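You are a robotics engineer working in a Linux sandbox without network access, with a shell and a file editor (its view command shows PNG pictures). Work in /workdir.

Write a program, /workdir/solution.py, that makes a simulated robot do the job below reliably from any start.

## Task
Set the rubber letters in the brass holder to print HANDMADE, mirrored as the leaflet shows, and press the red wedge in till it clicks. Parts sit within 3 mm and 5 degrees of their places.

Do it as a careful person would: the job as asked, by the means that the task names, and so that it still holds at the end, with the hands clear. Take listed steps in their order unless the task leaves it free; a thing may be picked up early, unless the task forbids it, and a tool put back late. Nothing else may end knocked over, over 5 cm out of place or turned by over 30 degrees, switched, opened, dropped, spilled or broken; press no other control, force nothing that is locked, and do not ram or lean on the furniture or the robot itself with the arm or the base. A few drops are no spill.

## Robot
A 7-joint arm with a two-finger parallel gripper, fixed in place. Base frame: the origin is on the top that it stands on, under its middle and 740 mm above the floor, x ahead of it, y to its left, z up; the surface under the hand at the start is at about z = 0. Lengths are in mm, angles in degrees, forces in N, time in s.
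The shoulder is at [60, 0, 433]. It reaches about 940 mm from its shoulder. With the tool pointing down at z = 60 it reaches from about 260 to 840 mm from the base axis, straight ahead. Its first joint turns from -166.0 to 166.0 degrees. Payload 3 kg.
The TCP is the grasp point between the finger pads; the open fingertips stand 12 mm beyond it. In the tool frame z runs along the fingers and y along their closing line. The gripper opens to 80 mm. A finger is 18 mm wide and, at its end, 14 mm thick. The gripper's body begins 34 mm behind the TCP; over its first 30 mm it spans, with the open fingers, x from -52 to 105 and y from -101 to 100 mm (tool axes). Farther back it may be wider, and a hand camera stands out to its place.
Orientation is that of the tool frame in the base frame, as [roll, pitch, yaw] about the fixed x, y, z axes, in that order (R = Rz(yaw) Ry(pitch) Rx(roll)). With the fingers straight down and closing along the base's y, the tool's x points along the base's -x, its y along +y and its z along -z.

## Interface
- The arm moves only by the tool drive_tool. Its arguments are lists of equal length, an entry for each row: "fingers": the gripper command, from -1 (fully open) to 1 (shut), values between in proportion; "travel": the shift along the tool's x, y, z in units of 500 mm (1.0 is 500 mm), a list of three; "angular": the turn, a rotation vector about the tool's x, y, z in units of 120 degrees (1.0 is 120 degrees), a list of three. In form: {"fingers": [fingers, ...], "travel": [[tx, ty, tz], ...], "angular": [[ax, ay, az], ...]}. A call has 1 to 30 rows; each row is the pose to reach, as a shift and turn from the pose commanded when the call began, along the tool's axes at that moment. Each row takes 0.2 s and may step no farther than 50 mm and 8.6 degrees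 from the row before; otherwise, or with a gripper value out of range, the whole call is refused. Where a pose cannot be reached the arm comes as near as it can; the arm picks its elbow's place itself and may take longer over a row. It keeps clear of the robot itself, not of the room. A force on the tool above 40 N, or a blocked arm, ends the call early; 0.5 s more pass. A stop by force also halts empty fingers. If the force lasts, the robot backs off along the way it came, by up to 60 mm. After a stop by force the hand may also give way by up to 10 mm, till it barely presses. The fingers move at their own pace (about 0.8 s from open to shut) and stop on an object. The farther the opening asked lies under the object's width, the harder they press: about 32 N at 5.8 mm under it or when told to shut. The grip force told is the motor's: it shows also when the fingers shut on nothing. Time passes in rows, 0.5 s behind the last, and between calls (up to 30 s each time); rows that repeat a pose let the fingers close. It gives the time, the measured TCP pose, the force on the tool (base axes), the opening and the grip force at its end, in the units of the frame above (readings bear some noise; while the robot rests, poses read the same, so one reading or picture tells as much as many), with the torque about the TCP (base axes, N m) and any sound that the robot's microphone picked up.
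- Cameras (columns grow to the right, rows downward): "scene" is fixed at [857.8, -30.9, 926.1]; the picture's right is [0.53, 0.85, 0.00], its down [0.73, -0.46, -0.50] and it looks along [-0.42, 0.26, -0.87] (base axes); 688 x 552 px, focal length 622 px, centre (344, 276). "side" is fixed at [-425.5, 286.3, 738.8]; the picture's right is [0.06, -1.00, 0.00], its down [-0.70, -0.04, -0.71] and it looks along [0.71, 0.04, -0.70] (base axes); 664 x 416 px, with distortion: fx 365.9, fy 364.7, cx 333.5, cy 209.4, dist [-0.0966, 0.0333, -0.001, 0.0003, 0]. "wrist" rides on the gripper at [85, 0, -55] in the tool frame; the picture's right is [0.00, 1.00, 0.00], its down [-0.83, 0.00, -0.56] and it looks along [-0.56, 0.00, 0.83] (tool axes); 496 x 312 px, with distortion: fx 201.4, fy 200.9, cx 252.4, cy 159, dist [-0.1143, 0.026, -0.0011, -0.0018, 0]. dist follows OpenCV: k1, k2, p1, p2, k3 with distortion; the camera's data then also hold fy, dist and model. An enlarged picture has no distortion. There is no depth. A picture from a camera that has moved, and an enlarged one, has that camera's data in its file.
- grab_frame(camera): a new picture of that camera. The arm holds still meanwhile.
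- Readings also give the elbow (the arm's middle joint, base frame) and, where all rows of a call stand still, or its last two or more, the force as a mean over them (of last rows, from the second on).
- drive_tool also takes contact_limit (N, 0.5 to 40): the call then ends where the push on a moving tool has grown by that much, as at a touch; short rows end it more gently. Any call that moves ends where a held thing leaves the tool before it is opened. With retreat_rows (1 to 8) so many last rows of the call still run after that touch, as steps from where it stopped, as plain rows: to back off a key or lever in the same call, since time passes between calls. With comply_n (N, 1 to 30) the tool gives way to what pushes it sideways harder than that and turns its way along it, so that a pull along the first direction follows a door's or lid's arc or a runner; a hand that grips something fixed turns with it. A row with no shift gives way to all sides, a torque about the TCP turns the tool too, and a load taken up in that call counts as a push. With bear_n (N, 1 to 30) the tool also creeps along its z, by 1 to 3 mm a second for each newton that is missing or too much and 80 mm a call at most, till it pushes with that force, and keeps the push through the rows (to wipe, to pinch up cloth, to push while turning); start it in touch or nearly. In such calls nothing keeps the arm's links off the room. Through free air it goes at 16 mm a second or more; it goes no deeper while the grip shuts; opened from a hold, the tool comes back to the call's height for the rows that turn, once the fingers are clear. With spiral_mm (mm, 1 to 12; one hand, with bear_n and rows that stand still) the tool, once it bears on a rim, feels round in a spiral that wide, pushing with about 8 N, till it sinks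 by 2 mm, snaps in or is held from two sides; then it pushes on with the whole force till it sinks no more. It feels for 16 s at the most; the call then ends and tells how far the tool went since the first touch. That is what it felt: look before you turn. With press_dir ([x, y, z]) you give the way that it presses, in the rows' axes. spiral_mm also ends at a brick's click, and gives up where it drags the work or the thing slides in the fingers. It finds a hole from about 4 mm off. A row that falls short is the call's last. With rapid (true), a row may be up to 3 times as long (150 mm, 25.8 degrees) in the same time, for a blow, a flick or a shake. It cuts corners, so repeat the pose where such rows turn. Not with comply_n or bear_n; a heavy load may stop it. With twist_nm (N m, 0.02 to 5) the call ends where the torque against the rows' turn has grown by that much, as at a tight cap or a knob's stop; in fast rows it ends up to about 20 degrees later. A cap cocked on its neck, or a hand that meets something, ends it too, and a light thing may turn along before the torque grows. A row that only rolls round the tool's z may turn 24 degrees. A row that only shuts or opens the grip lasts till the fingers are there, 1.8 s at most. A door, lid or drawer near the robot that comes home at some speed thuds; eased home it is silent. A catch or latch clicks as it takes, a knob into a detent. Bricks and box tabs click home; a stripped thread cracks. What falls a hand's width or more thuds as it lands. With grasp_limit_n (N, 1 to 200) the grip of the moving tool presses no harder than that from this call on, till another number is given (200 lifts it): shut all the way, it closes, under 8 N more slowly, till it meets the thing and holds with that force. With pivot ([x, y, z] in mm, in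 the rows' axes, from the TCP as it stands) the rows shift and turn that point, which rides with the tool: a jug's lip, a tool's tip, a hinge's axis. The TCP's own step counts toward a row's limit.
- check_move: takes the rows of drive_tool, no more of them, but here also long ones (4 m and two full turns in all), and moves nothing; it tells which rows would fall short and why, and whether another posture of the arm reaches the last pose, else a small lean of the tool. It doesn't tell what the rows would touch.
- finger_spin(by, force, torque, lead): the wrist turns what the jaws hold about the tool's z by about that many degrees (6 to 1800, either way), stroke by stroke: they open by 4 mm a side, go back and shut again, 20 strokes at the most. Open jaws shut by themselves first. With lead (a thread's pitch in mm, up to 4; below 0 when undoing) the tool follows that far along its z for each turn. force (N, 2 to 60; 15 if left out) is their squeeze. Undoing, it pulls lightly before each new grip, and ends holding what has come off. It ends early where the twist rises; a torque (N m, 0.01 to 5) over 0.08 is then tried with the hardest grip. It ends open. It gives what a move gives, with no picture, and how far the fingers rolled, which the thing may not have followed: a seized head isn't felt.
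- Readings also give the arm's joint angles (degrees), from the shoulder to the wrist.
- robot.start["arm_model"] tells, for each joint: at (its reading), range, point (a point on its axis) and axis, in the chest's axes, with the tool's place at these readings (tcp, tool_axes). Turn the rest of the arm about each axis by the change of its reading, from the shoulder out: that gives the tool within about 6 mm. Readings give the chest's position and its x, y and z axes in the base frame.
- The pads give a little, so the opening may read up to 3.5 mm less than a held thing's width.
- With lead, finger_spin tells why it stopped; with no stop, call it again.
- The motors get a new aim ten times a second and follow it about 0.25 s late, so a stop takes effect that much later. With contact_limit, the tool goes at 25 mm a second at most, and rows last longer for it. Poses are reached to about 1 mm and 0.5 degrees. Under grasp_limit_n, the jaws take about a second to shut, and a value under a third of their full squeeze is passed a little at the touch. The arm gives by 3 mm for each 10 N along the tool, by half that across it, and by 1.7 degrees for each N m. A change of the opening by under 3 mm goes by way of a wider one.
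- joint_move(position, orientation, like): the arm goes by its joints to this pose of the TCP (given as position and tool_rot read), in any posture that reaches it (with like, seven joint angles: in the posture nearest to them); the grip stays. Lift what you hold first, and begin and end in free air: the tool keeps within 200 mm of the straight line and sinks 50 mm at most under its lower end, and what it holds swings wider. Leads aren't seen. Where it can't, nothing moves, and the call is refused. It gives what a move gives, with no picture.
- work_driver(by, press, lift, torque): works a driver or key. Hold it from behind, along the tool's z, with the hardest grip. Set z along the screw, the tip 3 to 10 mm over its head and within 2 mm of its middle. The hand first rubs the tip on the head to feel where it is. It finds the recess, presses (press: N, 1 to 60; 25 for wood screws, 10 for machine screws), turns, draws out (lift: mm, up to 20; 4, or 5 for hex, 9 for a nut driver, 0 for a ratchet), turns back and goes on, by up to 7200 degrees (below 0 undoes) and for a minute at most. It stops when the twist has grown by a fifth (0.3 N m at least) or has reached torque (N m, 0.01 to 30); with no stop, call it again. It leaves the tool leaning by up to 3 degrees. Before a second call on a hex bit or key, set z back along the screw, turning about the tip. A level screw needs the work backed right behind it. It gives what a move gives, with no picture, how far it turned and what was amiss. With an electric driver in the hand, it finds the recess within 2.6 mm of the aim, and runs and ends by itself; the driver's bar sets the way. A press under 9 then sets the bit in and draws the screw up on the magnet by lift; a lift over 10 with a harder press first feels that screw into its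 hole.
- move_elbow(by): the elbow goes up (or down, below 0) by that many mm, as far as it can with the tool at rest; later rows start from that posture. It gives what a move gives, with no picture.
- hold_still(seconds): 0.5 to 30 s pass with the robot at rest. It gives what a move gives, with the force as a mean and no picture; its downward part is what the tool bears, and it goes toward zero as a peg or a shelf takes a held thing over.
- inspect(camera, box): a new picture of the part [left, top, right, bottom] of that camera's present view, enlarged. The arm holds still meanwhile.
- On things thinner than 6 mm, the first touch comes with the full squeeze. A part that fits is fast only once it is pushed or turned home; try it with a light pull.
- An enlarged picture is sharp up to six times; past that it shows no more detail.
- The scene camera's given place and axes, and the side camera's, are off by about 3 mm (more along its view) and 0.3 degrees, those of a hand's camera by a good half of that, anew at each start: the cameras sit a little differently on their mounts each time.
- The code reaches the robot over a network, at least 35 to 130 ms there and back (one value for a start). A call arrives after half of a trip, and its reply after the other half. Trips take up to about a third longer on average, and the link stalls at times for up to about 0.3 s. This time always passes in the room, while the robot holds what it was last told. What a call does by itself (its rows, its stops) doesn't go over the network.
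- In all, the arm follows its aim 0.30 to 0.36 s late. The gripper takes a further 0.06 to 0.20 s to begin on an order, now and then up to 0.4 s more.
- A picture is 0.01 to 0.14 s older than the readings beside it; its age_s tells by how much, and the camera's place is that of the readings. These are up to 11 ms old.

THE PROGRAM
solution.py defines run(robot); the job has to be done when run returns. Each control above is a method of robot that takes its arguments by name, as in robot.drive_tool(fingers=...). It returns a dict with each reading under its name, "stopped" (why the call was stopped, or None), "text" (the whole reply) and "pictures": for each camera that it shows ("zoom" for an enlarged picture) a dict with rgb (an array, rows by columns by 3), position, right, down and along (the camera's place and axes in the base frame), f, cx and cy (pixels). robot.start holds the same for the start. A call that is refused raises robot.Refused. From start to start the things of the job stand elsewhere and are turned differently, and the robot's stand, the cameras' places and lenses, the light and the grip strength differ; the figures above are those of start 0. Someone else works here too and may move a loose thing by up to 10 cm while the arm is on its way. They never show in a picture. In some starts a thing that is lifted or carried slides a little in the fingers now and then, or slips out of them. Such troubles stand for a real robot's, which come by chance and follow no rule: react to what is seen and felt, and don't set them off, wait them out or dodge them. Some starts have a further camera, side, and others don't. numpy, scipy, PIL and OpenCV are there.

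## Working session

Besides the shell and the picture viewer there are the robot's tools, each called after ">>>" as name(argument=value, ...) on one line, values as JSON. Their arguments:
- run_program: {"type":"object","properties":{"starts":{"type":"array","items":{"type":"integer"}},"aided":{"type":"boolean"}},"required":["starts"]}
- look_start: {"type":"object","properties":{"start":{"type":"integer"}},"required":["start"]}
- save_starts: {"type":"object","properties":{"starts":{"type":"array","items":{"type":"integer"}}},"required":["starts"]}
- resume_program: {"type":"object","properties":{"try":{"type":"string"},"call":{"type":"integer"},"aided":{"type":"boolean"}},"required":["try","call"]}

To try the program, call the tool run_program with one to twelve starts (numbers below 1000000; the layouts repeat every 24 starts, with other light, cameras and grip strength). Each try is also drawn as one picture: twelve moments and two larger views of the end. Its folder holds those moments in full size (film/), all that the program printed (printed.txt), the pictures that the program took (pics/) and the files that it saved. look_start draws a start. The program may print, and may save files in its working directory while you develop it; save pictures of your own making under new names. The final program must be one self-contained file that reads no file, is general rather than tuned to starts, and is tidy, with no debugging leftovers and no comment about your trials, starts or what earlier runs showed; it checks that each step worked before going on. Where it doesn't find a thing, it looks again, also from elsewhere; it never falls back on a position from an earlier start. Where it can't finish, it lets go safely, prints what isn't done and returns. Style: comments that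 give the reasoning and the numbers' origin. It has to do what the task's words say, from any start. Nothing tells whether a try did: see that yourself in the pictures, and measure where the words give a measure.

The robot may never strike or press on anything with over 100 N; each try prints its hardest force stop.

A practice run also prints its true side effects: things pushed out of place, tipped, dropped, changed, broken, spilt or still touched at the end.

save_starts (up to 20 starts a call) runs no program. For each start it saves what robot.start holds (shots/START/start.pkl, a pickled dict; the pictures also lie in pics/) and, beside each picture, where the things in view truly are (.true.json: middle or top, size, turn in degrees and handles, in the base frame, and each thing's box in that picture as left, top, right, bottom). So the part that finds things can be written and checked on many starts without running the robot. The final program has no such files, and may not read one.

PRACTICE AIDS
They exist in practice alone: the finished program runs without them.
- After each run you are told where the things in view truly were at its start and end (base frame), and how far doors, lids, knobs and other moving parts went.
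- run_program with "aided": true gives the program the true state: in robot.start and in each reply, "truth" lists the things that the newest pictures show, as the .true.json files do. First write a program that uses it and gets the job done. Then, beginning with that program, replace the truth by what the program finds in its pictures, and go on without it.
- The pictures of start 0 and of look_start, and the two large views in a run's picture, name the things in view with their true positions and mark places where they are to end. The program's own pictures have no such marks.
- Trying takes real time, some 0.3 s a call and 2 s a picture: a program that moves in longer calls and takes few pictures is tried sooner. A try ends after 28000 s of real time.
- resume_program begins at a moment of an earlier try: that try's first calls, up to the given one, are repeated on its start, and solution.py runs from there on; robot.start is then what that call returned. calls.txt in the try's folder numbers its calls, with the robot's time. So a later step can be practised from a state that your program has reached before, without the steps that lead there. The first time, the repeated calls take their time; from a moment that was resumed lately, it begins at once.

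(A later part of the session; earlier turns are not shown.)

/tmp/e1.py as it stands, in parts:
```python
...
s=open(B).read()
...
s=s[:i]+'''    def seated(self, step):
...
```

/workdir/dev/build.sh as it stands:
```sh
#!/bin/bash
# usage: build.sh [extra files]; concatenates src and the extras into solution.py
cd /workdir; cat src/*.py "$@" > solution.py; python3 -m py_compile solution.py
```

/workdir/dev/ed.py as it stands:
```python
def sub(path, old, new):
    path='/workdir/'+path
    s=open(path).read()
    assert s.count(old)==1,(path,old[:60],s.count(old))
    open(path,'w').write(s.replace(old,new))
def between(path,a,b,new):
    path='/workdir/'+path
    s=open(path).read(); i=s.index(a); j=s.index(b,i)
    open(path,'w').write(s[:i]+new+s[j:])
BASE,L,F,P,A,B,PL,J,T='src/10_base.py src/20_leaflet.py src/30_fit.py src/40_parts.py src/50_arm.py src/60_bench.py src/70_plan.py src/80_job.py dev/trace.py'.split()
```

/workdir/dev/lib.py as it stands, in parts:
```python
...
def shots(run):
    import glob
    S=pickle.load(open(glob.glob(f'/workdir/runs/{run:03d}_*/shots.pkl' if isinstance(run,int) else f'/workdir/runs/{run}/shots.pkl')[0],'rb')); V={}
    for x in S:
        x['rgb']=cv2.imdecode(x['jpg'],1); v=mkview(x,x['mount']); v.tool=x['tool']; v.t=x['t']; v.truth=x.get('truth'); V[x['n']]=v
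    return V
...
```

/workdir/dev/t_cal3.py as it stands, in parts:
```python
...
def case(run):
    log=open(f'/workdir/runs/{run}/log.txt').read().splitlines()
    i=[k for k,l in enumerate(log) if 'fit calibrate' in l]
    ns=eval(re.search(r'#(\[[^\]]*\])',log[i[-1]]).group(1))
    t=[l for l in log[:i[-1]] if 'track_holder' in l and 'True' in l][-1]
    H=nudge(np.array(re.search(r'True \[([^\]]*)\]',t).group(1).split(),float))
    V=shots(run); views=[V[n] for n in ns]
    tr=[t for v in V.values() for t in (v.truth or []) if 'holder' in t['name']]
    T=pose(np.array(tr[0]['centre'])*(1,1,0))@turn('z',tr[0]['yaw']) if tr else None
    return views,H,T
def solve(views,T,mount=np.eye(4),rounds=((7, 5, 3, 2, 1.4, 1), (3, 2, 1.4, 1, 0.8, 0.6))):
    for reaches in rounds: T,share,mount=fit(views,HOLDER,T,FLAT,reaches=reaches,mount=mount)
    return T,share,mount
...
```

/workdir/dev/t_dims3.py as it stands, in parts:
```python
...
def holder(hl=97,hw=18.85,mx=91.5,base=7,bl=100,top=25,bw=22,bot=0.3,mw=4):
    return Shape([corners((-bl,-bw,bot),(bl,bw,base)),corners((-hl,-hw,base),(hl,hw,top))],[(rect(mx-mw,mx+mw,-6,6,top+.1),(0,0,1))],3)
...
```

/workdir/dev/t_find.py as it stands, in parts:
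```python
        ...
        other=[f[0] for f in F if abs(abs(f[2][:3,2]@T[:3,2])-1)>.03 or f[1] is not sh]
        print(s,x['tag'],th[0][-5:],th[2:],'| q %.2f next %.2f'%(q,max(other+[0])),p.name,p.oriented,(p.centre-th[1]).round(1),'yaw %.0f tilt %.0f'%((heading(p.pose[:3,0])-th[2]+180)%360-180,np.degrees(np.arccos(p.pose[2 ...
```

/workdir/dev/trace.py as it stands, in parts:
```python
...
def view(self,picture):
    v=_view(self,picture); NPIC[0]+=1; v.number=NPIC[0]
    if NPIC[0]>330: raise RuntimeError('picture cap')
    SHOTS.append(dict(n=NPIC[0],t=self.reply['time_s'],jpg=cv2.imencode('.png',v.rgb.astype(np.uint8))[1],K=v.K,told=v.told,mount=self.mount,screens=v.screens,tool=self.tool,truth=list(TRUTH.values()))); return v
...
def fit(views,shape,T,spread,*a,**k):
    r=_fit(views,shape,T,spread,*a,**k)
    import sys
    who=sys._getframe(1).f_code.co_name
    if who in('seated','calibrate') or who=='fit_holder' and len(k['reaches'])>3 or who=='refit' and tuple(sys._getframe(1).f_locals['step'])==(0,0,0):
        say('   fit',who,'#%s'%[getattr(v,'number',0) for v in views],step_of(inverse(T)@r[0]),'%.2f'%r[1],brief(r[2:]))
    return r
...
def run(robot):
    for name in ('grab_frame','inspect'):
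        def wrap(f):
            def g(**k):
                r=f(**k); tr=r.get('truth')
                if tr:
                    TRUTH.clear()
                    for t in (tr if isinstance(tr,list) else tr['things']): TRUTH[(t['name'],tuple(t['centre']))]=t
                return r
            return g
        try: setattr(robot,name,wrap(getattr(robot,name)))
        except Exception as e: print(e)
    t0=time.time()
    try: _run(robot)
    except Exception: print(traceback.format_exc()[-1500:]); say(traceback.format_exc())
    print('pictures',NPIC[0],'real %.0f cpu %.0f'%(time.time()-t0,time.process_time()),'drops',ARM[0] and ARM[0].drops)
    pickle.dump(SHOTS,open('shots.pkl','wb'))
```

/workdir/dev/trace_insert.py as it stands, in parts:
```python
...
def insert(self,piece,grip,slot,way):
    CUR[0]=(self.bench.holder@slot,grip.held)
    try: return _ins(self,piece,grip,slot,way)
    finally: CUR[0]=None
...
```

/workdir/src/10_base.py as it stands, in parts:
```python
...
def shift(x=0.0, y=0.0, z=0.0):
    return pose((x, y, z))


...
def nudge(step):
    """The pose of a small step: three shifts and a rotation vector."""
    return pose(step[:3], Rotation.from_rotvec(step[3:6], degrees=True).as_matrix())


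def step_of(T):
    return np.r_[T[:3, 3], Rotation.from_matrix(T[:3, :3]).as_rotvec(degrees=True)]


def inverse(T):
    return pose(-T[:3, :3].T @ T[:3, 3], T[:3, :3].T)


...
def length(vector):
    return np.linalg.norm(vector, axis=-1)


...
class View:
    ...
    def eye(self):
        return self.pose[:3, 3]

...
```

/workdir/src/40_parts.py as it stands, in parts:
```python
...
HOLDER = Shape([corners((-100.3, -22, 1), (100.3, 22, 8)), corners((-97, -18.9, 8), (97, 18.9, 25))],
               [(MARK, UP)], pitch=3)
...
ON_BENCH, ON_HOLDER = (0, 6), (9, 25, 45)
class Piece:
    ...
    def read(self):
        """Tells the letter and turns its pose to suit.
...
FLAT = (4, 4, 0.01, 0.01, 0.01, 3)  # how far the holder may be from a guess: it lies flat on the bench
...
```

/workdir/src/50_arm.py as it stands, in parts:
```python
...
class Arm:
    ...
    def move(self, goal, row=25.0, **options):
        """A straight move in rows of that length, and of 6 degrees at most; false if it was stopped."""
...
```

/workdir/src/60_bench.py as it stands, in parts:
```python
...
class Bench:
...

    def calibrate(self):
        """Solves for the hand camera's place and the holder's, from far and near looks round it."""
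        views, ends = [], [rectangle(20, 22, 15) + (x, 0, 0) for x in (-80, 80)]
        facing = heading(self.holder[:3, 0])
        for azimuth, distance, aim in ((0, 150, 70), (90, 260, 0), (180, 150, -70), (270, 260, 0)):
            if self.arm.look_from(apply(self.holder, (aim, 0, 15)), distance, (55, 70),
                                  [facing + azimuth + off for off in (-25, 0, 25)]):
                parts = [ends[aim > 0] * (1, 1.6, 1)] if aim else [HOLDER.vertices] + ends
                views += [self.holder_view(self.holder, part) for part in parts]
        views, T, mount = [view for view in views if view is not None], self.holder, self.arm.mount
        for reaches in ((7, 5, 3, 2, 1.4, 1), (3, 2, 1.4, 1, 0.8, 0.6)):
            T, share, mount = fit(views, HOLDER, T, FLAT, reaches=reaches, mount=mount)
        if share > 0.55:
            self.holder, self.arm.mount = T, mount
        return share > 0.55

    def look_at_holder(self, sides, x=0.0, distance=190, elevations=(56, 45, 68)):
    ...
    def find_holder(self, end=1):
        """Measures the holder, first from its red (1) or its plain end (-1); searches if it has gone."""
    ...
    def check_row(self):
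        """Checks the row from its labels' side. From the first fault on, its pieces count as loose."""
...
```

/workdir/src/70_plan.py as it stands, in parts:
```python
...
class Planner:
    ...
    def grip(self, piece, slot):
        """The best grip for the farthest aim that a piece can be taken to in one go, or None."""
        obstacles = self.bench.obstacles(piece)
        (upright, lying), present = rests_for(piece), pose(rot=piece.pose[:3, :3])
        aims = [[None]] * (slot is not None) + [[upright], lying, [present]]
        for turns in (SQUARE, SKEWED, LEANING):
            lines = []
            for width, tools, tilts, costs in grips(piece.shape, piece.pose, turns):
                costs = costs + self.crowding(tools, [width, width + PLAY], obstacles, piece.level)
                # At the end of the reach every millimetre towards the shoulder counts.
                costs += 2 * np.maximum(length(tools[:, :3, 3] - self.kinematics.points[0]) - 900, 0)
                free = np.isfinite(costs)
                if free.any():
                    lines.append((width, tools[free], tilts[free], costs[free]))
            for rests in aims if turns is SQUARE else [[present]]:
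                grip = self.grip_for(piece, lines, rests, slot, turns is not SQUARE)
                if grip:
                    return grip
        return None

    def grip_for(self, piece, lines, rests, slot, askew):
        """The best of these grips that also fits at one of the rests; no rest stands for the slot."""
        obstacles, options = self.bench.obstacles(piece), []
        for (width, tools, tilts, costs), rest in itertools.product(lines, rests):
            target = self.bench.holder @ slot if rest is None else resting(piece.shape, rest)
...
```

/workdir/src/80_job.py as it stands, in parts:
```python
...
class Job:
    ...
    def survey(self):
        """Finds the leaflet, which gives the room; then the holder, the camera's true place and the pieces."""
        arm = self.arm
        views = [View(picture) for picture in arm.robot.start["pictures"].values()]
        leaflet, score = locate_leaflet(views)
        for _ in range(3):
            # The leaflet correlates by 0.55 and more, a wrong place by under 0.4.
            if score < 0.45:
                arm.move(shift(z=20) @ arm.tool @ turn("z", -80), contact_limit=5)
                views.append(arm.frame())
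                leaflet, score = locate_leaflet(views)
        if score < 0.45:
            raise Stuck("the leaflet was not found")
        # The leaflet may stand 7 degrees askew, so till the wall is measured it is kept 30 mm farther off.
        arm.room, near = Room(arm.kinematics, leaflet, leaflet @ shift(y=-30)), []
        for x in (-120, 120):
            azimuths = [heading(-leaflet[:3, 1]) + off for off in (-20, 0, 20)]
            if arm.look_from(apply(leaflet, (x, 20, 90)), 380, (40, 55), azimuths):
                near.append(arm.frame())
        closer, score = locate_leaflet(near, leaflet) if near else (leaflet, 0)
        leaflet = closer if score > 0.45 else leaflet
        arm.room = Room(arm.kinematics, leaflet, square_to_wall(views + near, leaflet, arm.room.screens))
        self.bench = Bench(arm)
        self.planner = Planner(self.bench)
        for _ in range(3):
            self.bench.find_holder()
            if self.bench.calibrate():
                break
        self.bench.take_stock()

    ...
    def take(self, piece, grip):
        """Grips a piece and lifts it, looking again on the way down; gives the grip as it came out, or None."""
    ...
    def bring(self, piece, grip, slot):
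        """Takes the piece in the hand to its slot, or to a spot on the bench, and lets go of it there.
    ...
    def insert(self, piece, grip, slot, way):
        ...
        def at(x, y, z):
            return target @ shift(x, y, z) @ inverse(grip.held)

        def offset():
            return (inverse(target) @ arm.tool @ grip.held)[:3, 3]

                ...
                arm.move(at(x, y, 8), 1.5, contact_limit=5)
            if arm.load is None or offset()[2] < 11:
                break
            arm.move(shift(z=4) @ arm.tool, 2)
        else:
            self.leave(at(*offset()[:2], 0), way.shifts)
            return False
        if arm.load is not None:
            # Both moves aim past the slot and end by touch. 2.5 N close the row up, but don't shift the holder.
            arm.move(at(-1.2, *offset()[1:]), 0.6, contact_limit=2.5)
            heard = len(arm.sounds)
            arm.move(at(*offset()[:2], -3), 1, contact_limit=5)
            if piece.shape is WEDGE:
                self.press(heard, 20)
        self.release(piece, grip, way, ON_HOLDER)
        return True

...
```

View /workdir/pics/z.png

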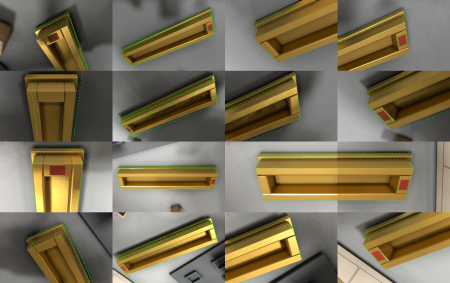

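```bash
cd /workdir/dev; cat > t_cal4.py <<'EOF'
from t_cal3 import *
import os
runs=sorted(os.path.basename(os.path.dirname(f)) for f in glob.glob('/workdir/runs/0[12]*/shots.pkl') if 'fit calibrate' in open(f.replace('shots.pkl','log.txt')).read())
runs=[r for r in runs if r>='018'][int(sys.argv[1])::2]; rng=np.random.default_rng(int(sys.argv[1])); out=[]
for run in runs:
    try: views,H,G=case(run)
    except Exception as e: print(run,e); continue
    if G is None: continue
    told=[v.told for v in views]
    for rep in range(2):
        extra=rng.normal(0,1,6)*(1.7,1.7,1.7,.15,.15,.15)*rep; dH=rng.normal(0,1.7,2)*rep
        for v,t in zip(views,told): v.told=t@nudge(extra)
        R=[solve(views,H@shift(x+dH[0],y+dH[1])) for x,y in itertools.product((0,-3,3),repeat=2)]
        rows=np.array([np.r_[step_of(inverse(G)@T)[[0,1,5]],s,step_of(m)] for T,s,m in R]); out.append((run,rep,rows))
        b=rows[:,3].argmax(); good=length(rows[:,:2]-rows[b,:2])<0.5
        print(run,rep,'first %.2f best %.2f'%(rows[0,3],rows[b,3]),'err',rows[b,:3].round(1),'mount',rows[b,4:].round(1),'good',good.sum(),'next %.2f'%rows[~good,3].max(initial=0),flush=True)
pickle.dump(out,open('/tmp/cal%s.pkl'%sys.argv[1],'wb'))
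EOF
(OMP_NUM_THREADS=1 python t_cal4.py 0 > /tmp/c0.txt &  OMP_NUM_THREADS=1 python t_cal4.py 1 > /tmp/c1.txt; wait) 2>&1 | tail; cat /tmp/c0.txt /tmp/c1.txt | sed -E 's/ +/ /g' | awk '{print}' | sort -k6 -n | head -45; cat /tmp/c[01].txt | wc -l
```

```text
021_start37 1 first 0.55 best 0.55 err [-0.3 -3.8 0.9] mount [ 1.1 -0.2 3.7 0.3 -0.4 -0.3] good 4 next 0.55
021_start43 0 first 0.69 best 0.69 err [ 0.5 -0.1 0.1] mount [-1.4 1.2 -0.8 -0.2 0.1 -0. ] good 9 next 0.00
021_start43 1 first 0.69 best 0.69 err [ 0.5 -0.1 0.1] mount [-0.9 0.7 -0.2 -0.2 0.1 0.1] good 6 next 0.64
020_start26 1 first 0.70 best 0.70 err [ 0.2 -0.7 0.3] mount [ 2.3 1.4 1.1 0.2 -0.1 -0.1] good 5 next 0.69
018_start1 0 first 0.71 best 0.71 err [ 0.9 -0.6 0.4] mount [ 1.3 0.9 -4.2 -0. 0.2 -0. ] good 6 next 0.58
018_start1 1 first 0.57 best 0.71 err [ 0.9 -0.6 0.3] mount [ 2.9 3. -3.2 -0. 0.4 0.1] good 2 next 0.63
020_start26 0 first 0.70 best 0.71 err [ 0.1 -0.7 0.2] mount [ 1.3 0.9 1.3 0.1 -0.2 -0. ] good 9 next 0.00
021_start33 0 first 0.72 best 0.72 err [0.9 0.8 0.5] mount [ 0.6 0. -0.7 -0.2 0.1 0. ] good 9 next 0.00
022_start60 0 first 0.72 best 0.72 err [-0.9 -1. 0.4] mount [-1. -1. -2.3 -0.1 0. -0.1] good 9 next 0.00
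022_start60 1 first 0.71 best 0.72 err [-0.9 -1. 0.5] mount [-2.8 -2.1 -2.7 -0.2 0.2 0. ] good 9 next 0.00
020_start22 1 first 0.73 best 0.73 err [-0.1 -0.2 -0.4] mount [-3.1 -4.4 5. -0.3 0. -0. ] good 6 next 0.54
021_start31 1 first 0.60 best 0.73 err [ 0.4 -0.5 0.2] mount [-1.4 -3.3 -0.6 -0.1 -0. 0.2] good 3 next 0.60
021_start33 1 first 0.72 best 0.73 err [0.9 0.8 0.6] mount [ 0.1 1.1 0.8 -0.6 0.2 0.1] good 6 next 0.54
022_start53 0 first 0.73 best 0.73 err [ 0.8 0.8 -0.3] mount [-1.3 1.1 -5.2 0.1 0. -0.1] good 6 next 0.69
022_start53 1 first 0.73 best 0.73 err [ 0.8 0.8 -0.2] mount [ 0.8 -2.3 -6.8 0.1 0.2 -0. ] good 4 next 0.64
018_start13 0 first 0.74 best 0.74 err [-0.7 -0.4 0.4] mount [-0.7 -0.7 -3.2 0. 0. -0.1] good 9 next 0.00
018_start13 1 first 0.51 best 0.74 err [-0.7 -0.4 0.5] mount [ 1.2 -3.1 -5.5 -0.1 0. -0.2] good 4 next 0.53
018_start9 0 first 0.73 best 0.74 err [-0.6 -0.1 -0.5] mount [-1.4 -2. -2.6 -0.1 0. 0. ] good 9 next 0.00
018_start9 1 first 0.55 best 0.74 err [-0.6 -0.1 -0.5] mount [-2.2 -2.7 -4.1 -0.1 0. 0. ] good 3 next 0.56
020_start22 0 first 0.73 best 0.74 err [-0.2 -0.2 -0.3] mount [-0.8 -2.6 1.1 -0.1 0.1 -0. ] good 9 next 0.00
021_start31 0 first 0.73 best 0.74 err [ 0.4 -0.6 0.4] mount [ 1.2 -0.1 -2.4 -0. -0. 0. ] good 9 next 0.00
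021_start38 1 first 0.74 best 0.74 err [-0.2 0.3 -0.2] mount [ 0.7 2.8 -2.3 -0.3 0.2 -0.1] good 6 next 0.62
021_start41 1 first 0.74 best 0.74 err [-0.1 0.2 0.5] mount [ 0.5 1.9 -2.2 -0.2 -0. 0.1] good 6 next 0.56
018_start12 0 first 0.75 best 0.75 err [ 0.1 -0.8 0.4] mount [ 0.6 0.1 -4.4 0. 0. -0.2] good 9 next 0.00
018_start12 1 first 0.75 best 0.75 err [ 0.1 -0.8 0.4] mount [ 4.9 3.4 -4.1 0.1 0.1 -0.3] good 3 next 0.60
020_start36 0 first 0.75 best 0.75 err [-0.6 -0.9 0.4] mount [ 3. -1. -0.2 -0.2 0.1 -0. ] good 5 next 0.64
020_start36 1 first 0.51 best 0.75 err [-0.6 -0.9 0.4] mount [ 4. -0.7 -0. -0.2 0.1 -0.1] good 1 next 0.64
021_start37 0 first 0.74 best 0.75 err [-0.4 0.5 0.4] mount [-2.2 -1.1 -1.6 0. -0.1 0. ] good 4 next 0.64
021_start38 0 first 0.75 best 0.75 err [-0.2 0.3 -0.1] mount [-0.4 -0.5 -1.6 -0.2 0.1 -0.1] good 9 next 0.00
021_start41 0 first 0.75 best 0.75 err [-0.1 0.2 0.5] mount [ 0.1 -0.1 -1.8 -0.2 0.1 -0. ] good 9 next 0.00
022_start28 0 first 0.75 best 0.75 err [-0.8 0.1 -0.1] mount [-1.8 1.6 -3.9 0.1 -0.2 0. ] good 6 next 0.72
022_start28 1 first 0.74 best 0.75 err [-0.8 0.1 -0. ] mount [-0.6 0.4 -7. 0.1 -0.1 0. ] good 6 next 0.56
022_start34 0 first 0.75 best 0.75 err [-0.1 0.4 0.5] mount [-0.5 -0.9 -1.4 -0.1 0.1 -0.1] good 9 next 0.00
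018_start3 0 first 0.76 best 0.76 err [0.2 0.1 0.3] mount [-0.6 -0.2 1.6 -0.2 0.1 -0.2] good 6 next 0.62
018_start3 1 first 0.76 best 0.76 err [0.2 0.1 0.2] mount [-2. -0.1 3.8 -0.1 0.1 -0.2] good 9 next 0.00
018_start5 0 first 0.75 best 0.76 err [-0.4 -0.3 -0.4] mount [-0.6 -1.2 0.1 -0. 0.2 0.2] good 9 next 0.00
018_start5 1 first 0.75 best 0.76 err [-0.3 -0.3 -0.3] mount [ 0.4 -2.5 -0.4 -0.2 0.3 0.3] good 9 next 0.00
020_start30 0 first 0.76 best 0.76 err [ 0.3 -0.3 -0.2] mount [-0. 0. -4.3 0.2 0.2 -0.2] good 9 next 0.00
020_start30 1 first 0.76 best 0.76 err [ 0.3 -0.3 -0.2] mount [-2.7 -1.5 -6.1 0.2 0. -0.2] good 9 next 0.00
020_start39 0 first 0.75 best 0.76 err [-0. -0.9 -0.2] mount [-0.3 1.5 1.2 0.3 -0.1 0.1] good 9 next 0.00
020_start39 1 first 0.76 best 0.76 err [-0. -0.9 -0.1] mount [ 0.2 0.8 1.9 0.1 -0.1 0.1] good 6 next 0.64
021_start45 0 first 0.57 best 0.76 err [-0.6 0.4 0.2] mount [1.8 2.1 2.4 0.1 0.2 0.1] good 3 next 0.57
021_start45 1 first 0.50 best 0.76 err [-0.6 0.4 0.2] mount [1.8 0.8 3.4 0.1 0.4 0.2] good 2 next 0.63
022_start25 1 first 0.58 best 0.76 err [-0.2 -0.7 0.6] mount [-0.5 -0.3 4.9 0. -0. -0.2] good 3 next 0.59
022_start34 1 first 0.75 best 0.76 err [-0.1 0.4 0.5] mount [ 0.6 0.4 -0.7 -0.1 0.2 -0.1] good 9 next 0.00
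98
```

```bash
cd /workdir; cat > /tmp/e1.py <<'EOF'
import sys; sys.path.insert(0,'/workdir/dev')
from ed import *
sub(B,'''    def calibrate(self):
        """Solves for the hand camera's place and the holder's, from far and near looks round it."""
''','''    def calibrate(self, least):
        """Solves for the hand camera's place and the holder's, from far and near looks round it.

        False unless that share of the edges fits: 0.7 to 0.8 fit the true solution, about 0.6 a wrong one.
        """
''')
sub(B,'''        views, T, mount = [view for view in views if view is not None], self.holder, self.arm.mount
        for reaches in ((7, 5, 3, 2, 1.4, 1), (3, 2, 1.4, 1, 0.8, 0.6)):
            T, share, mount = fit(views, HOLDER, T, FLAT, reaches=reaches, mount=mount)
        if share > 0.55:
            self.holder, self.arm.mount = T, mount
        return share > 0.55
''','''        views = [view for view in views if view is not None]

        def solved(offset):
            T, mount = self.holder @ shift(*offset), np.eye(4)
            for reaches in ((7, 5, 3, 2, 1.4, 1), (3, 2, 1.4, 1, 0.8, 0.6)):
                T, share, mount = fit(views, HOLDER, T, FLAT, reaches=reaches, mount=mount)
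            return T, share, mount

        # The holder's steps show as parallel edges 3 mm apart, so the fit begins from a grid of places.
        for offsets in ((0, 3, -3), (1.5, -1.5, 5, -5)):
            T, share, mount = max(map(solved, itertools.product(offsets, offsets)), key=lambda found: found[1])
            if share > least:
                self.holder, self.arm.mount = T, mount
                return True
        return False
''')
sub(J,'''        for _ in range(3):
            self.bench.find_holder()
            if self.bench.calibrate():
                break
''','''        for least in (0.67, 0.63, 0.55):  # if new looks fit no better, it is the pictures that are poor
            self.bench.find_holder()
            if self.bench.calibrate(least):
                break
''')
sub(J,'''            # Both moves aim past the slot and end by touch. 2.5 N close the row up, but don't shift the holder.
            arm.move(at(-1.2, *offset()[1:]), 0.6, contact_limit=2.5)
''','''            # Both moves aim past the slot and end by touch. A piece that rubs on the wall or has gaps
            # in the row to close needs a firmer push; the holder stays put up to about 10 N.
            for force in (2.5, 4, 5.5):
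                arm.move(at(-1.2, *offset()[1:]), 0.6, contact_limit=force)
                if offset()[0] < 0.7:
                    break
''')
sub(J,'''            if grip:
                grip = self.take(piece, grip)
                if grip:
                    self.bring(piece, grip, aim)
                return
''','''            if grip:
                from_holder, grip = piece.floors == ON_HOLDER, self.take(piece, grip)
                if grip:
                    self.bring(piece, grip, aim)
                if from_holder:  # the fingers may have caught its neighbour too
                    bench.check_row()
                return
''')
EOF
python /tmp/e1.py; sed -i 's/NPIC\[0\]>330/NPIC[0]>450/' dev/trace.py; sed -i "s/if who in('seated','calibrate')/if who in('seated',) or who=='solved' and k['reaches'][0]==3/" dev/trace.py; dev/build.sh dev/trace.py dev/trace_insert.py
```

```text
(no output)
```

>>> run_program(starts=[123,45,132,133,134,135,136,137,138,139,140,143], aided=true)

```text
start 123: the program ran to its end; ended at 851 s after 541 calls; force stops 0; side effects: none; picture: runs/025_start123/film.png
truly, at the start (base frame, mm): brass letter holder middle [317.0, 115.0, 13.0], turned 90.0 degrees; rubber letter e middle [16.0, 227.0, 24.0], turned 92.0 degrees; rubber letter d middle [441.0, 114.0, 18.0], turned -132.0 degrees; rubber letter a middle [706.0, 461.0, 18.0], turned -90.0 degrees; rubber letter m middle [495.0, 224.0, 18.0], turned -26.0 degrees; rubber letter d middle [260.0, 346.0, 18.0], turned -100.0 degrees; rubber letter n middle [257.0, 232.0, 18.0], turned 36.0 degrees; rubber letter a middle [485.0, 329.0, 18.0], turned -152.0 degrees; rubber letter h middle [108.0, 487.0, 18.0], turned -150.0 degrees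; red wedge middle [781.0, 347.0, 7.0], turned -168.0 degrees; word stamp leaflet middle [358.0, 519.0, 133.0], turned 2.0 degrees; rubber letter t middle [115.0, 292.0, 24.0], turned -3.0 degrees; rubber letter s middle [112.0, 222.0, 24.0], turned -3.0 degrees; first letter board middle [114.0, 257.0, 6.0], turned -3.0 degrees; second letter board middle [675.0, 234.0, 9.0], turned -3.0 degrees
truly, at the end (base frame, mm): brass letter holder middle [317.0, 115.0, 13.0], turned 90.0 degrees; rubber letter e middle [318.0, 37.0, 27.0], turned 90.0 degrees; rubber letter d middle [318.0, 57.0, 27.0], turned 90.0 degrees; rubber letter a middle [317.0, 157.0, 27.0], turned 90.0 degrees; rubber letter m middle [317.0, 97.0, 27.0], turned 90.0 degrees; rubber letter d middle [318.0, 117.0, 27.0], turned 90.0 degrees; rubber letter n middle [317.0, 137.0, 27.0], turned 90.0 degrees; rubber letter a middle [317.0, 77.0, 27.0], turned 90.0 degrees; rubber letter h middle [317.0, 177.0, 27.0], turned 90.0 degrees; red wedge middle [317.0, 196.0, 31.0], turned 90.0 degrees; rubber letter s middle [112.0, 222.0, 24.0], turned -3.0 degrees; rubber letter t middle [115.0, 292.0, 24.0], turned -3.0 degrees; first letter board middle [114.0, 257.0, 6.0], turned -3.0 degrees; word stamp leaflet middle [358.0, 519.0, 133.0], turned 2.0 degrees; second letter board middle [675.0, 234.0, 9.0], turned -3.0 degrees
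HANDMADE is set, and the wedge has clicked in.
pictures 136 real 1176 cpu 170 drops []

start 45: the program ran to its end; ended at 764 s after 482 calls; force stops 0; side effects: none; picture: runs/025_start45/film.png
truly, at the start (base frame, mm): brass letter holder middle [259.0, 302.0, 13.0], turned 75.0 degrees; rubber letter e middle [363.0, 296.0, 18.0], turned 98.0 degrees; rubber letter d middle [525.0, 225.0, 24.0], turned 75.0 degrees; rubber letter a middle [527.0, 279.0, 24.0], turned -132.0 degrees; rubber letter m middle [846.0, 154.0, 18.0], turned -64.0 degrees; rubber letter d middle [228.0, 71.0, 18.0], turned 45.0 degrees; rubber letter n middle [423.0, 93.0, 18.0], turned 143.0 degrees; rubber letter a middle [445.0, 339.0, 18.0], turned -114.0 degrees; rubber letter h middle [136.0, 396.0, 18.0], turned 55.0 degrees; red wedge middle [705.0, 85.0, 22.0], turned 133.0 degrees; word stamp leaflet middle [380.0, 525.0, 133.0], turned 0.0 degrees; second letter board middle [647.0, 254.0, 9.0], turned 5.0 degrees; rubber letter r middle [703.0, 294.0, 24.0], turned 5.0 degrees; rubber letter o middle [710.0, 224.0, 24.0], turned 5.0 degrees; album leaflet middle [380.0, 534.0, 743.0], turned 0.0 degrees
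truly, at the end (base frame, mm): brass letter holder middle [259.0, 302.0, 13.0], turned 75.0 degrees; rubber letter e middle [239.0, 226.0, 27.0], turned 75.0 degrees; rubber letter d middle [260.0, 303.0, 27.0], turned 75.0 degrees; rubber letter a middle [270.0, 342.0, 27.0], turned 75.0 degrees; rubber letter m middle [255.0, 284.0, 27.0], turned 75.0 degrees; rubber letter d middle [244.0, 245.0, 27.0], turned 75.0 degrees; rubber letter n middle [264.0, 323.0, 27.0], turned 75.0 degrees; rubber letter a middle [250.0, 265.0, 27.0], turned 75.0 degrees; rubber letter h middle [274.0, 362.0, 27.0], turned 75.0 degrees; red wedge middle [279.0, 380.0, 31.0], turned 76.0 degrees; word stamp leaflet middle [380.0, 525.0, 133.0], turned 0.0 degrees; rubber letter t middle [92.0, 301.0, 24.0], turned 0.0 degrees; rubber letter s middle [93.0, 231.0, 24.0], turned 0.0 degrees; first letter board middle [93.0, 266.0, 6.0], turned 0.0 degrees
HANDMADE is set, and the wedge has clicked in.
pictures 132 real 1081 cpu 150 drops []

start 132: the program ran to its end; ended at 809 s after 503 calls; force stops 0; side effects: none; picture: runs/025_start132/film.png
truly, at the start (base frame, mm): brass letter holder middle [343.0, 347.0, 13.0], turned -180.0 degrees; rubber letter e middle [-29.0, 442.0, 18.0], turned 135.0 degrees; rubber letter d middle [451.0, 275.0, 18.0], turned 176.0 degrees; rubber letter a middle [582.0, 524.0, 18.0], turned 153.0 degrees; rubber letter m middle [698.0, 507.0, 18.0], turned -159.0 degrees; rubber letter d middle [147.0, 416.0, 18.0], turned -114.0 degrees; rubber letter n middle [512.0, 187.0, 18.0], turned 157.0 degrees; rubber letter a middle [247.0, 434.0, 18.0], turned -115.0 degrees; rubber letter h middle [258.0, 226.0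, 18.0], turned -171.0 degrees; red wedge middle [689.0, 406.0, 6.0], turned 108.0 degrees; word stamp leaflet middle [324.0, 564.0, 133.0], turned 0.0 degrees; rubber letter t middle [51.0, 328.0, 24.0], turned -6.0 degrees; rubber letter s middle [45.0, 259.0, 24.0], turned -6.0 degrees; first letter board middle [48.0, 294.0, 6.0], turned -6.0 degrees; second letter board middle [617.0, 305.0, 9.0], turned 0.0 degrees
truly, at the end (base frame, mm): brass letter holder middle [344.0, 347.0, 13.0], turned -180.0 degrees; rubber letter e middle [422.0, 348.0, 27.0], turned -180.0 degrees; rubber letter d middle [402.0, 347.0, 27.0], turned -180.0 degrees; rubber letter a middle [302.0, 347.0, 27.0], turned -180.0 degrees; rubber letter m middle [362.0, 347.0, 27.0], turned -180.0 degrees; rubber letter d middle [342.0, 348.0, 27.0], turned -180.0 degrees; rubber letter n middle [322.0, 347.0, 27.0], turned -180.0 degrees; rubber letter a middle [382.0, 347.0, 27.0], turned -180.0 degrees; rubber letter h middle [282.0, 346.0, 27.0], turned -180.0 degrees; red wedge middle [263.0, 347.0, 31.0], turned -179.0 degrees; word stamp leaflet middle [324.0, 564.0, 133.0], turned 0.0 degrees; second letter board middle [617.0, 305.0, 9.0], turned 0.0 degrees; rubber letter t middle [51.0, 328.0, 24.0], turned -6.0 degrees; rubber letter s middle [45.0, 259.0, 24.0], turned -6.0 degrees; first letter board middle [48.0, 294.0, 6.0], turned -6.0 degrees; rubber letter r middle [677.0, 340.0, 24.0], turned 0.0 degrees
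HANDMADE is set, and the wedge has clicked in.
pictures 134 real 1145 cpu 166 drops []

start 133: the program ran to its end; ended at 828 s after 514 calls; force stops 0; side effects: none; picture: runs/025_start133/film.png
truly, at the start (base frame, mm): brass letter holder middle [522.0, 342.0, 13.0], turned 153.0 degrees; rubber letter e middle [66.0, 295.0, 18.0], turned -46.0 degrees; rubber letter d middle [768.0, 428.0, 18.0], turned 95.0 degrees; rubber letter a middle [753.0, 398.0, 10.0], turned -125.0 degrees; rubber letter m middle [585.0, 115.0, 18.0], turned 173.0 degrees; rubber letter d middle [136.0, 477.0, 18.0], turned -135.0 degrees; rubber letter n middle [550.0, 215.0, 18.0], turned 154.0 degrees; rubber letter a middle [396.0, 194.0, 18.0], turned 85.0 degrees; rubber letter h middle [320.0, 377.0, 18.0], turned -92.0 degrees; red wedge middle [771.0, 139.0, 22.0], turned 84.0 degrees
truly, at the end (base frame, mm): brass letter holder middle [522.0, 342.0, 13.0], turned 153.0 degrees; rubber letter e middle [592.0, 307.0, 27.0], turned 153.0 degrees; rubber letter d middle [574.0, 316.0, 27.0], turned 153.0 degrees; rubber letter a middle [485.0, 361.0, 27.0], turned 153.0 degrees; rubber letter m middle [538.0, 334.0, 27.0], turned 153.0 degrees; rubber letter d middle [520.0, 343.0, 27.0], turned 153.0 degrees; rubber letter n middle [502.0, 352.0, 27.0], turned 153.0 degrees; rubber letter a middle [556.0, 325.0, 27.0], turned 153.0 degrees; rubber letter h middle [467.0, 370.0, 27.0], turned 153.0 degrees; red wedge middle [450.0, 378.0, 31.0], turned 153.0 degrees; word stamp leaflet middle [486.0, 569.0, 133.0], turned -4.0 degrees; second letter board middle [767.0, 305.0, 9.0], turned 0.0 degrees; rubber letter r middle [827.0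, 340.0, 24.0], turned 0.0 degrees; rubber letter o middle [827.0, 270.0, 24.0], turned 0.0 degrees; rubber letter t middle [188.0, 335.0, 24.0], turned -1.0 degrees; rubber letter s middle [187.0, 265.0, 24.0], turned -1.0 degrees
HANDMADE is set, and the wedge has clicked in.
pictures 148 real 1193 cpu 179 drops []

start 134: the program ran to its end; ended at 825 s after 514 calls; force stops 0; side effects: none; picture: runs/025_start134/film.png
truly, at the start (base frame, mm): brass letter holder middle [321.0, 255.0, 13.0], turned -75.0 degrees; rubber letter e middle [448.0, 304.0, 18.0], turned -61.0 degrees; rubber letter d middle [445.0, 395.0, 18.0], turned 77.0 degrees; rubber letter a middle [718.0, 536.0, 18.0], turned -31.0 degrees; rubber letter m middle [558.0, 259.0, 18.0], turned 94.0 degrees; rubber letter d middle [317.0, 397.0, 18.0], turned -129.0 degrees; rubber letter n middle [457.0, 189.0, 18.0], turned 103.0 degrees; rubber letter a middle [-46.0, 335.0, 18.0], turned -140.0 degrees; rubber letter h middle [162.0, 485.0, 18.0], turned 142.0 degrees; red wedge middle [492.0, 384.0, 22.0], turned -89.0 degrees; word stamp leaflet middle [426.0, 571.0, 133.0], turned -3.0 degrees; rubber letter s middle [145.0, 265.0, 24.0], turned -2.0 degrees; rubber letter t middle [147.0, 335.0, 24.0], turned -2.0 degrees; first letter board middle [146.0, 300.0, 6.0], turned -2.0 degrees
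truly, at the end (base frame, mm): brass letter holder middle [320.0, 254.0, 13.0], turned -76.0 degrees; rubber letter e middle [301.0, 330.0, 27.0], turned -76.0 degrees; rubber letter d middle [321.0, 252.0, 27.0], turned -76.0 degrees; rubber letter a middle [330.0, 214.0, 27.0], turned -76.0 degrees; rubber letter m middle [316.0, 272.0, 27.0], turned -76.0 degrees; rubber letter d middle [306.0, 310.0, 27.0], turned -76.0 degrees; rubber letter n middle [326.0, 233.0, 27.0], turned -76.0 degrees; rubber letter a middle [311.0, 291.0, 27.0], turned -76.0 degrees; rubber letter h middle [335.0, 194.0, 27.0], turned -76.0 degrees; red wedge middle [340.0, 176.0, 31.0], turned -75.0 degrees; rubber letter s middle [145.0, 265.0, 24.0], turned -2.0 degrees; rubber letter t middle [147.0, 335.0, 24.0], turned -2.0 degrees; first letter board middle [146.0, 300.0, 6.0], turned -2.0 degrees; word stamp leaflet middle [426.0, 571.0, 133.0], turned -3.0 degrees
HANDMADE is set, and the wedge has clicked in.
pictures 133 real 1146 cpu 150 drops []

start 135: the program ran to its end; ended at 883 s after 558 calls; force stops 0; side effects: none; picture: runs/025_start135/film.png
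truly, at the start (base frame, mm): brass letter holder middle [355.0, 162.0, 13.0], turned -142.0 degrees; rubber letter e middle [98.0, 250.0, 24.0], turned -106.0 degrees; rubber letter d middle [822.0, 127.0, 18.0], turned 63.0 degrees; rubber letter a middle [500.0, 349.0, 18.0], turned 54.0 degrees; rubber letter m middle [776.0, 379.0, 18.0], turned -173.0 degrees; rubber letter d middle [216.0, 137.0, 18.0], turned 145.0 degrees; rubber letter n middle [562.0, 368.0, 18.0], turned 137.0 degrees; rubber letter a middle [226.0, 373.0, 18.0], turned 118.0 degrees; rubber letter h middle [162.0, 352.0, 18.0], turned 107.0 degrees; red wedge middle [774.0, 185.0, 28.0], turned -33.0 degrees; second letter board middle [667.0, 255.0, 9.0], turned 0.0 degrees; rubber letter o middle [727.0, 220.0, 24.0], turned 0.0 degrees; rubber letter r middle [727.0, 290.0, 24.0], turned 0.0 degrees; word stamp leaflet middle [370.0, 518.0, 133.0], turned 3.0 degrees
truly, at the end (base frame, mm): brass letter holder middle [356.0, 162.0, 13.0], turned -142.0 degrees; rubber letter e middle [417.0, 210.0, 27.0], turned -142.0 degrees; rubber letter d middle [354.0, 161.0, 27.0], turned -142.0 degrees; rubber letter a middle [386.0, 185.0, 27.0], turned -142.0 degrees; rubber letter m middle [370.0, 173.0, 27.0], turned -142.0 degrees; rubber letter d middle [402.0, 198.0, 27.0], turned -142.0 degrees; rubber letter n middle [339.0, 148.0, 27.0], turned -142.0 degrees; rubber letter a middle [323.0, 136.0, 27.0], turned -142.0 degrees; rubber letter h middle [308.0, 123.0, 27.0], turned -142.0 degrees; red wedge middle [293.0, 112.0, 31.0], turned -141.0 degrees; word stamp leaflet middle [370.0, 518.0, 133.0], turned 3.0 degrees; rubber letter s middle [102.0, 215.0, 24.0], turned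 0.0 degrees; rubber letter t middle [102.0, 285.0, 24.0], turned 0.0 degrees; first letter board middle [102.0, 250.0, 6.0], turned 0.0 degrees; second letter board middle [667.0, 255.0, 9.0], turned 0.0 degrees; rubber letter o middle [727.0, 220.0, 24.0], turned 0.0 degrees
HANDMADE is set, and the wedge has clicked in.
pictures 147 real 1189 cpu 172 drops [array([503.4, 351.8, 100.8]), array([458.4, 274.9, 132.7])]

start 136: the program ran to its end; ended at 739 s after 467 calls; force stops 0; side effects: none; picture: runs/025_start136/film.png
truly, at the start (base frame, mm): brass letter holder middle [171.0, -324.0, 13.0], turned 50.0 degrees; rubber letter e middle [317.0, -238.0, 18.0], turned -6.0 degrees; rubber letter d middle [205.0, -684.0, 24.0], turned 14.0 degrees; rubber letter a middle [77.0, -455.0, 18.0], turned -103.0 degrees; rubber letter m middle [322.0, -472.0, 18.0], turned -63.0 degrees; rubber letter d middle [329.0, -278.0, 18.0], turned 47.0 degrees; rubber letter n middle [227.0, -450.0, 18.0], turned -168.0 degrees; rubber letter a middle [384.0, 48.0, 18.0], turned 137.0 degrees; rubber letter h middle [322.0, 1.0, 24.0], turned -139.0 degrees; red wedge middle [360.0, -426.0, 22.0], turned -74.0 degrees
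truly, at the end (base frame, mm): brass letter holder middle [171.0, -324.0, 13.0], turned 50.0 degrees; rubber letter e middle [121.0, -384.0, 27.0], turned 50.0 degrees; rubber letter d middle [172.0, -322.0, 27.0], turned 50.0 degrees; rubber letter a middle [146.0, -353.0, 27.0], turned 50.0 degrees; rubber letter m middle [159.0, -337.0, 27.0], turned 50.0 degrees; rubber letter d middle [134.0, -368.0, 27.0], turned 50.0 degrees; rubber letter n middle [185.0, -307.0, 27.0], turned 50.0 degrees; rubber letter a middle [198.0, -292.0, 27.0], turned 50.0 degrees; rubber letter h middle [211.0, -277.0, 27.0], turned 50.0 degrees; red wedge middle [222.0, -262.0, 31.0], turned 50.0 degrees; rubber letter s middle [220.0, -93.0, 24.0], turned -90.0 degrees; rubber letter t middle [290.0, -93.0, 24.0], turned -90.0 degrees; word stamp leaflet middle [520.0, -400.0, 133.0], turned -91.0 degrees; first letter board middle [255.0, -93.0, 6.0], turned -90.0 degrees; second letter board middle [274.0, -666.0, 9.0], turned -87.0 degrees; rubber letter o middle [243.0, -728.0, 24.0], turned -87.0 degrees
HANDMADE is set, and the wedge has clicked in.
pictures 133 real 1059 cpu 152 drops []

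start 137: the simulator could not run this start; take another

start 138: the program ran to its end; ended at 839 s after 544 calls; force stops 0; side effects: none; picture: runs/025_start138/film.png
truly, at the start (base frame, mm): brass letter holder middle [248.0, 379.0, 13.0], turned -15.0 degrees; rubber letter e middle [229.0, 572.0, 18.0], turned -55.0 degrees; rubber letter d middle [414.0, 71.0, 18.0], turned -37.0 degrees; rubber letter a middle [384.0, 206.0, 10.0], turned -71.0 degrees; rubber letter m middle [439.0, 23.0, 18.0], turned 77.0 degrees; rubber letter d middle [347.0, 458.0, 18.0], turned -58.0 degrees; rubber letter n middle [306.0, 555.0, 18.0], turned -47.0 degrees; rubber letter a middle [366.0, 660.0, 24.0], turned -115.0 degrees; rubber letter h middle [315.0, 658.0, 24.0], turned 102.0 degrees; red wedge middle [232.0, 275.0, 28.0], turned -180.0 degrees; word stamp leaflet middle [569.0, 453.0, 133.0], turned -92.0 degrees; second letter board middle [286.0, 182.0, 9.0], turned -87.0 degrees; rubber letter r middle [324.0, 124.0, 24.0], turned -87.0 degrees; rubber letter o middle [254.0, 121.0, 24.0], turned -87.0 degrees; rubber letter t middle [340.0, 757.0, 24.0], turned -90.0 degrees; rubber letter s middle [270.0, 757.0, 24.0], turned -90.0 degrees
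truly, at the end (base frame, mm): brass letter holder middle [248.0, 379.0, 13.0], turned -15.0 degrees; rubber letter e middle [172.0, 399.0, 27.0], turned -15.0 degrees; rubber letter d middle [250.0, 378.0, 27.0], turned -15.0 degrees; rubber letter a middle [211.0, 388.0, 27.0], turned -15.0 degrees; rubber letter m middle [230.0, 383.0, 27.0], turned -15.0 degrees; rubber letter d middle [192.0, 394.0, 27.0], turned -15.0 degrees; rubber letter n middle [269.0, 373.0, 27.0], turned -15.0 degrees; rubber letter a middle [288.0, 368.0, 27.0], turned -15.0 degrees; rubber letter h middle [308.0, 363.0, 27.0], turned -15.0 degrees; red wedge middle [326.0, 358.0, 31.0], turned -15.0 degrees; second letter board middle [286.0, 182.0, 9.0], turned -87.0 degrees; rubber letter o middle [254.0, 121.0, 24.0], turned -87.0 degrees; word stamp leaflet middle [569.0, 453.0, 133.0], turned -92.0 degrees
HANDMADE is set, and the wedge has clicked in.
pictures 135 real 1142 cpu 155 drops []

start 139: the program ran to its end; ended at 618 s after 397 calls; force stops 0; side effects: none; picture: runs/025_start139/film.png
truly, at the start (base frame, mm): brass letter holder middle [511.0, 301.0, 13.0], turned -159.0 degrees; rubber letter e middle [404.0, 135.0, 18.0], turned -21.0 degrees; rubber letter d middle [502.0, 152.0, 18.0], turned 116.0 degrees; rubber letter a middle [671.0, 177.0, 24.0], turned -30.0 degrees; rubber letter m middle [661.0, 110.0, 18.0], turned -171.0 degrees; rubber letter d middle [259.0, 391.0, 18.0], turned 64.0 degrees; rubber letter n middle [754.0, 377.0, 18.0], turned -84.0 degrees; rubber letter a middle [370.0, 359.0, 18.0], turned 34.0 degrees; rubber letter h middle [331.0, 149.0, 18.0], turned -139.0 degrees; red wedge middle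 [651.0, 385.0, 22.0], turned -82.0 degrees; rubber letter s middle [183.0, 207.0, 24.0], turned -2.0 degrees; second letter board middle [758.0, 235.0, 9.0], turned 1.0 degrees; rubber letter t middle [185.0, 277.0, 24.0], turned -2.0 degrees; first letter board middle [184.0, 242.0, 6.0], turned -2.0 degrees
truly, at the end (base frame, mm): brass letter holder middle [511.0, 301.0, 13.0], turned -159.0 degrees; rubber letter e middle [583.0, 329.0, 27.0], turned -159.0 degrees; rubber letter d middle [565.0, 321.0, 27.0], turned -159.0 degrees; rubber letter a middle [471.0, 286.0, 27.0], turned -159.0 degrees; rubber letter m middle [528.0, 307.0, 27.0], turned -159.0 degrees; rubber letter d middle [509.0, 300.0, 27.0], turned -159.0 degrees; rubber letter n middle [490.0, 293.0, 27.0], turned -159.0 degrees; rubber letter a middle [546.0, 315.0, 27.0], turned -159.0 degrees; rubber letter h middle [453.0, 279.0, 27.0], turned -159.0 degrees; red wedge middle [435.0, 272.0, 31.0], turned -159.0 degrees; word stamp leaflet middle [483.0, 530.0, 133.0], turned -1.0 degrees; second letter board middle [758.0, 235.0, 9.0], turned 1.0 degrees; rubber letter r middle [817.0, 271.0, 24.0], turned 1.0 degrees; rubber letter t middle [185.0, 277.0, 24.0], turned -2.0 degrees; rubber letter o middle [819.0, 201.0, 24.0], turned 1.0 degrees; rubber letter s middle [183.0, 207.0, 24.0], turned -2.0 degrees
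HANDMADE is set, and the wedge has clicked in.
pictures 121 real 919 cpu 135 drops []

start 140: the program ran to its end; ended at 872 s after 525 calls; force stops 0; side effects: none; picture: runs/025_start140/film.png
truly, at the start (base frame, mm): brass letter holder middle [154.0, -311.0, 13.0], turned -9.0 degrees; rubber letter e middle [370.0, 143.0, 18.0], turned 45.0 degrees; rubber letter d middle [205.0, -449.0, 18.0], turned -96.0 degrees; rubber letter a middle [167.0, -660.0, 18.0], turned -32.0 degrees; rubber letter m middle [175.0, -770.0, 18.0], turned 71.0 degrees; rubber letter d middle [331.0, 37.0, 24.0], turned -103.0 degrees; rubber letter n middle [343.0, -319.0, 18.0], turned -22.0 degrees; rubber letter a middle [361.0, -415.0, 18.0], turned 45.0 degrees; rubber letter h middle [236.0, 96.0, 18.0], turned 145.0 degrees; red wedge middle [511.0, -673.0, 22.0], turned 67.0 degrees; rubber letter o middle [270.0, -677.0, 24.0], turned -90.0 degrees; second letter board middle [305.0, -617.0, 9.0], turned -90.0 degrees; rubber letter r middle [340.0, -677.0, 24.0], turned -90.0 degrees
truly, at the end (base frame, mm): brass letter holder middle [153.0, -311.0, 13.0], turned -9.0 degrees; rubber letter e middle [76.0, -298.0, 27.0], turned -9.0 degrees; rubber letter d middle [96.0, -301.0, 27.0], turned -9.0 degrees; rubber letter a middle [195.0, -318.0, 27.0], turned -9.0 degrees; rubber letter m middle [136.0, -308.0, 27.0], turned -9.0 degrees; rubber letter d middle [155.0, -311.0, 27.0], turned -9.0 degrees; rubber letter n middle [175.0, -315.0, 27.0], turned -9.0 degrees; rubber letter a middle [116.0, -305.0, 27.0], turned -9.0 degrees; rubber letter h middle [215.0, -321.0, 27.0], turned -9.0 degrees; red wedge middle [233.0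, -324.0, 31.0], turned -9.0 degrees; rubber letter s middle [277.0, -40.0, 24.0], turned -114.0 degrees; rubber letter t middle [341.0, -68.0, 24.0], turned -114.0 degrees; second letter board middle [305.0, -617.0, 9.0], turned -90.0 degrees; first letter board middle [309.0, -54.0, 6.0], turned -114.0 degrees; rubber letter o middle [270.0, -677.0, 24.0], turned -90.0 degrees
HANDMADE is set, and the wedge has clicked in.
pictures 140 real 1197 cpu 174 drops []

start 143: the program ran to its end; ended at 802 s after 491 calls; force stops 0; side effects: none; picture: runs/025_start143/film.png
truly, at the start (base frame, mm): brass letter holder middle [355.0, 52.0, 13.0], turned -148.0 degrees; rubber letter e middle [-39.0, 248.0, 18.0], turned -48.0 degrees; rubber letter d middle [511.0, 131.0, 18.0], turned -125.0 degrees; rubber letter a middle [719.0, 374.0, 18.0], turned 20.0 degrees; rubber letter m middle [595.0, 103.0, 18.0], turned -6.0 degrees; rubber letter d middle [464.0, 202.0, 18.0], turned 70.0 degrees; rubber letter n middle [278.0, 327.0, 18.0], turned 70.0 degrees; rubber letter a middle [361.0, 281.0, 18.0], turned 73.0 degrees; rubber letter h middle [62.0, 286.0, 24.0], turned -119.0 degrees; red wedge middle [856.0, 61.0, 22.0], turned -1.0 degrees; word stamp leaflet middle [432.0, 484.0, 133.0], turned -2.0 degrees; rubber letter t middle [137.0, 245.0, 24.0], turned -6.0 degrees; rubber letter s middle [129.0, 176.0, 24.0], turned -6.0 degrees; first letter board middle [133.0, 210.0, 6.0], turned -6.0 degrees
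truly, at the end (base frame, mm): brass letter holder middle [355.0, 52.0, 13.0], turned -148.0 degrees; rubber letter e middle [421.0, 94.0, 27.0], turned -148.0 degrees; rubber letter d middle [404.0, 84.0, 27.0], turned -148.0 degrees; rubber letter a middle [320.0, 30.0, 27.0], turned -148.0 degrees; rubber letter m middle [370.0, 62.0, 27.0], turned -148.0 degrees; rubber letter d middle [354.0, 51.0, 27.0], turned -148.0 degrees; rubber letter n middle [337.0, 40.0, 27.0], turned -148.0 degrees; rubber letter a middle [387.0, 73.0, 27.0], turned -148.0 degrees; rubber letter h middle [303.0, 19.0, 27.0], turned -148.0 degrees; red wedge middle [287.0, 9.0, 31.0], turned -148.0 degrees; rubber letter s middle [129.0, 176.0, 24.0], turned -6.0 degrees; first letter board middle [133.0, 210.0, 6.0], turned -6.0 degrees; rubber letter t middle [137.0, 245.0, 24.0], turned -6.0 degrees; second letter board middle [696.0, 226.0, 9.0], turned 6.0 degrees
HANDMADE is set, and the wedge has clicked in.
pictures 130 real 1093 cpu 158 drops []
```

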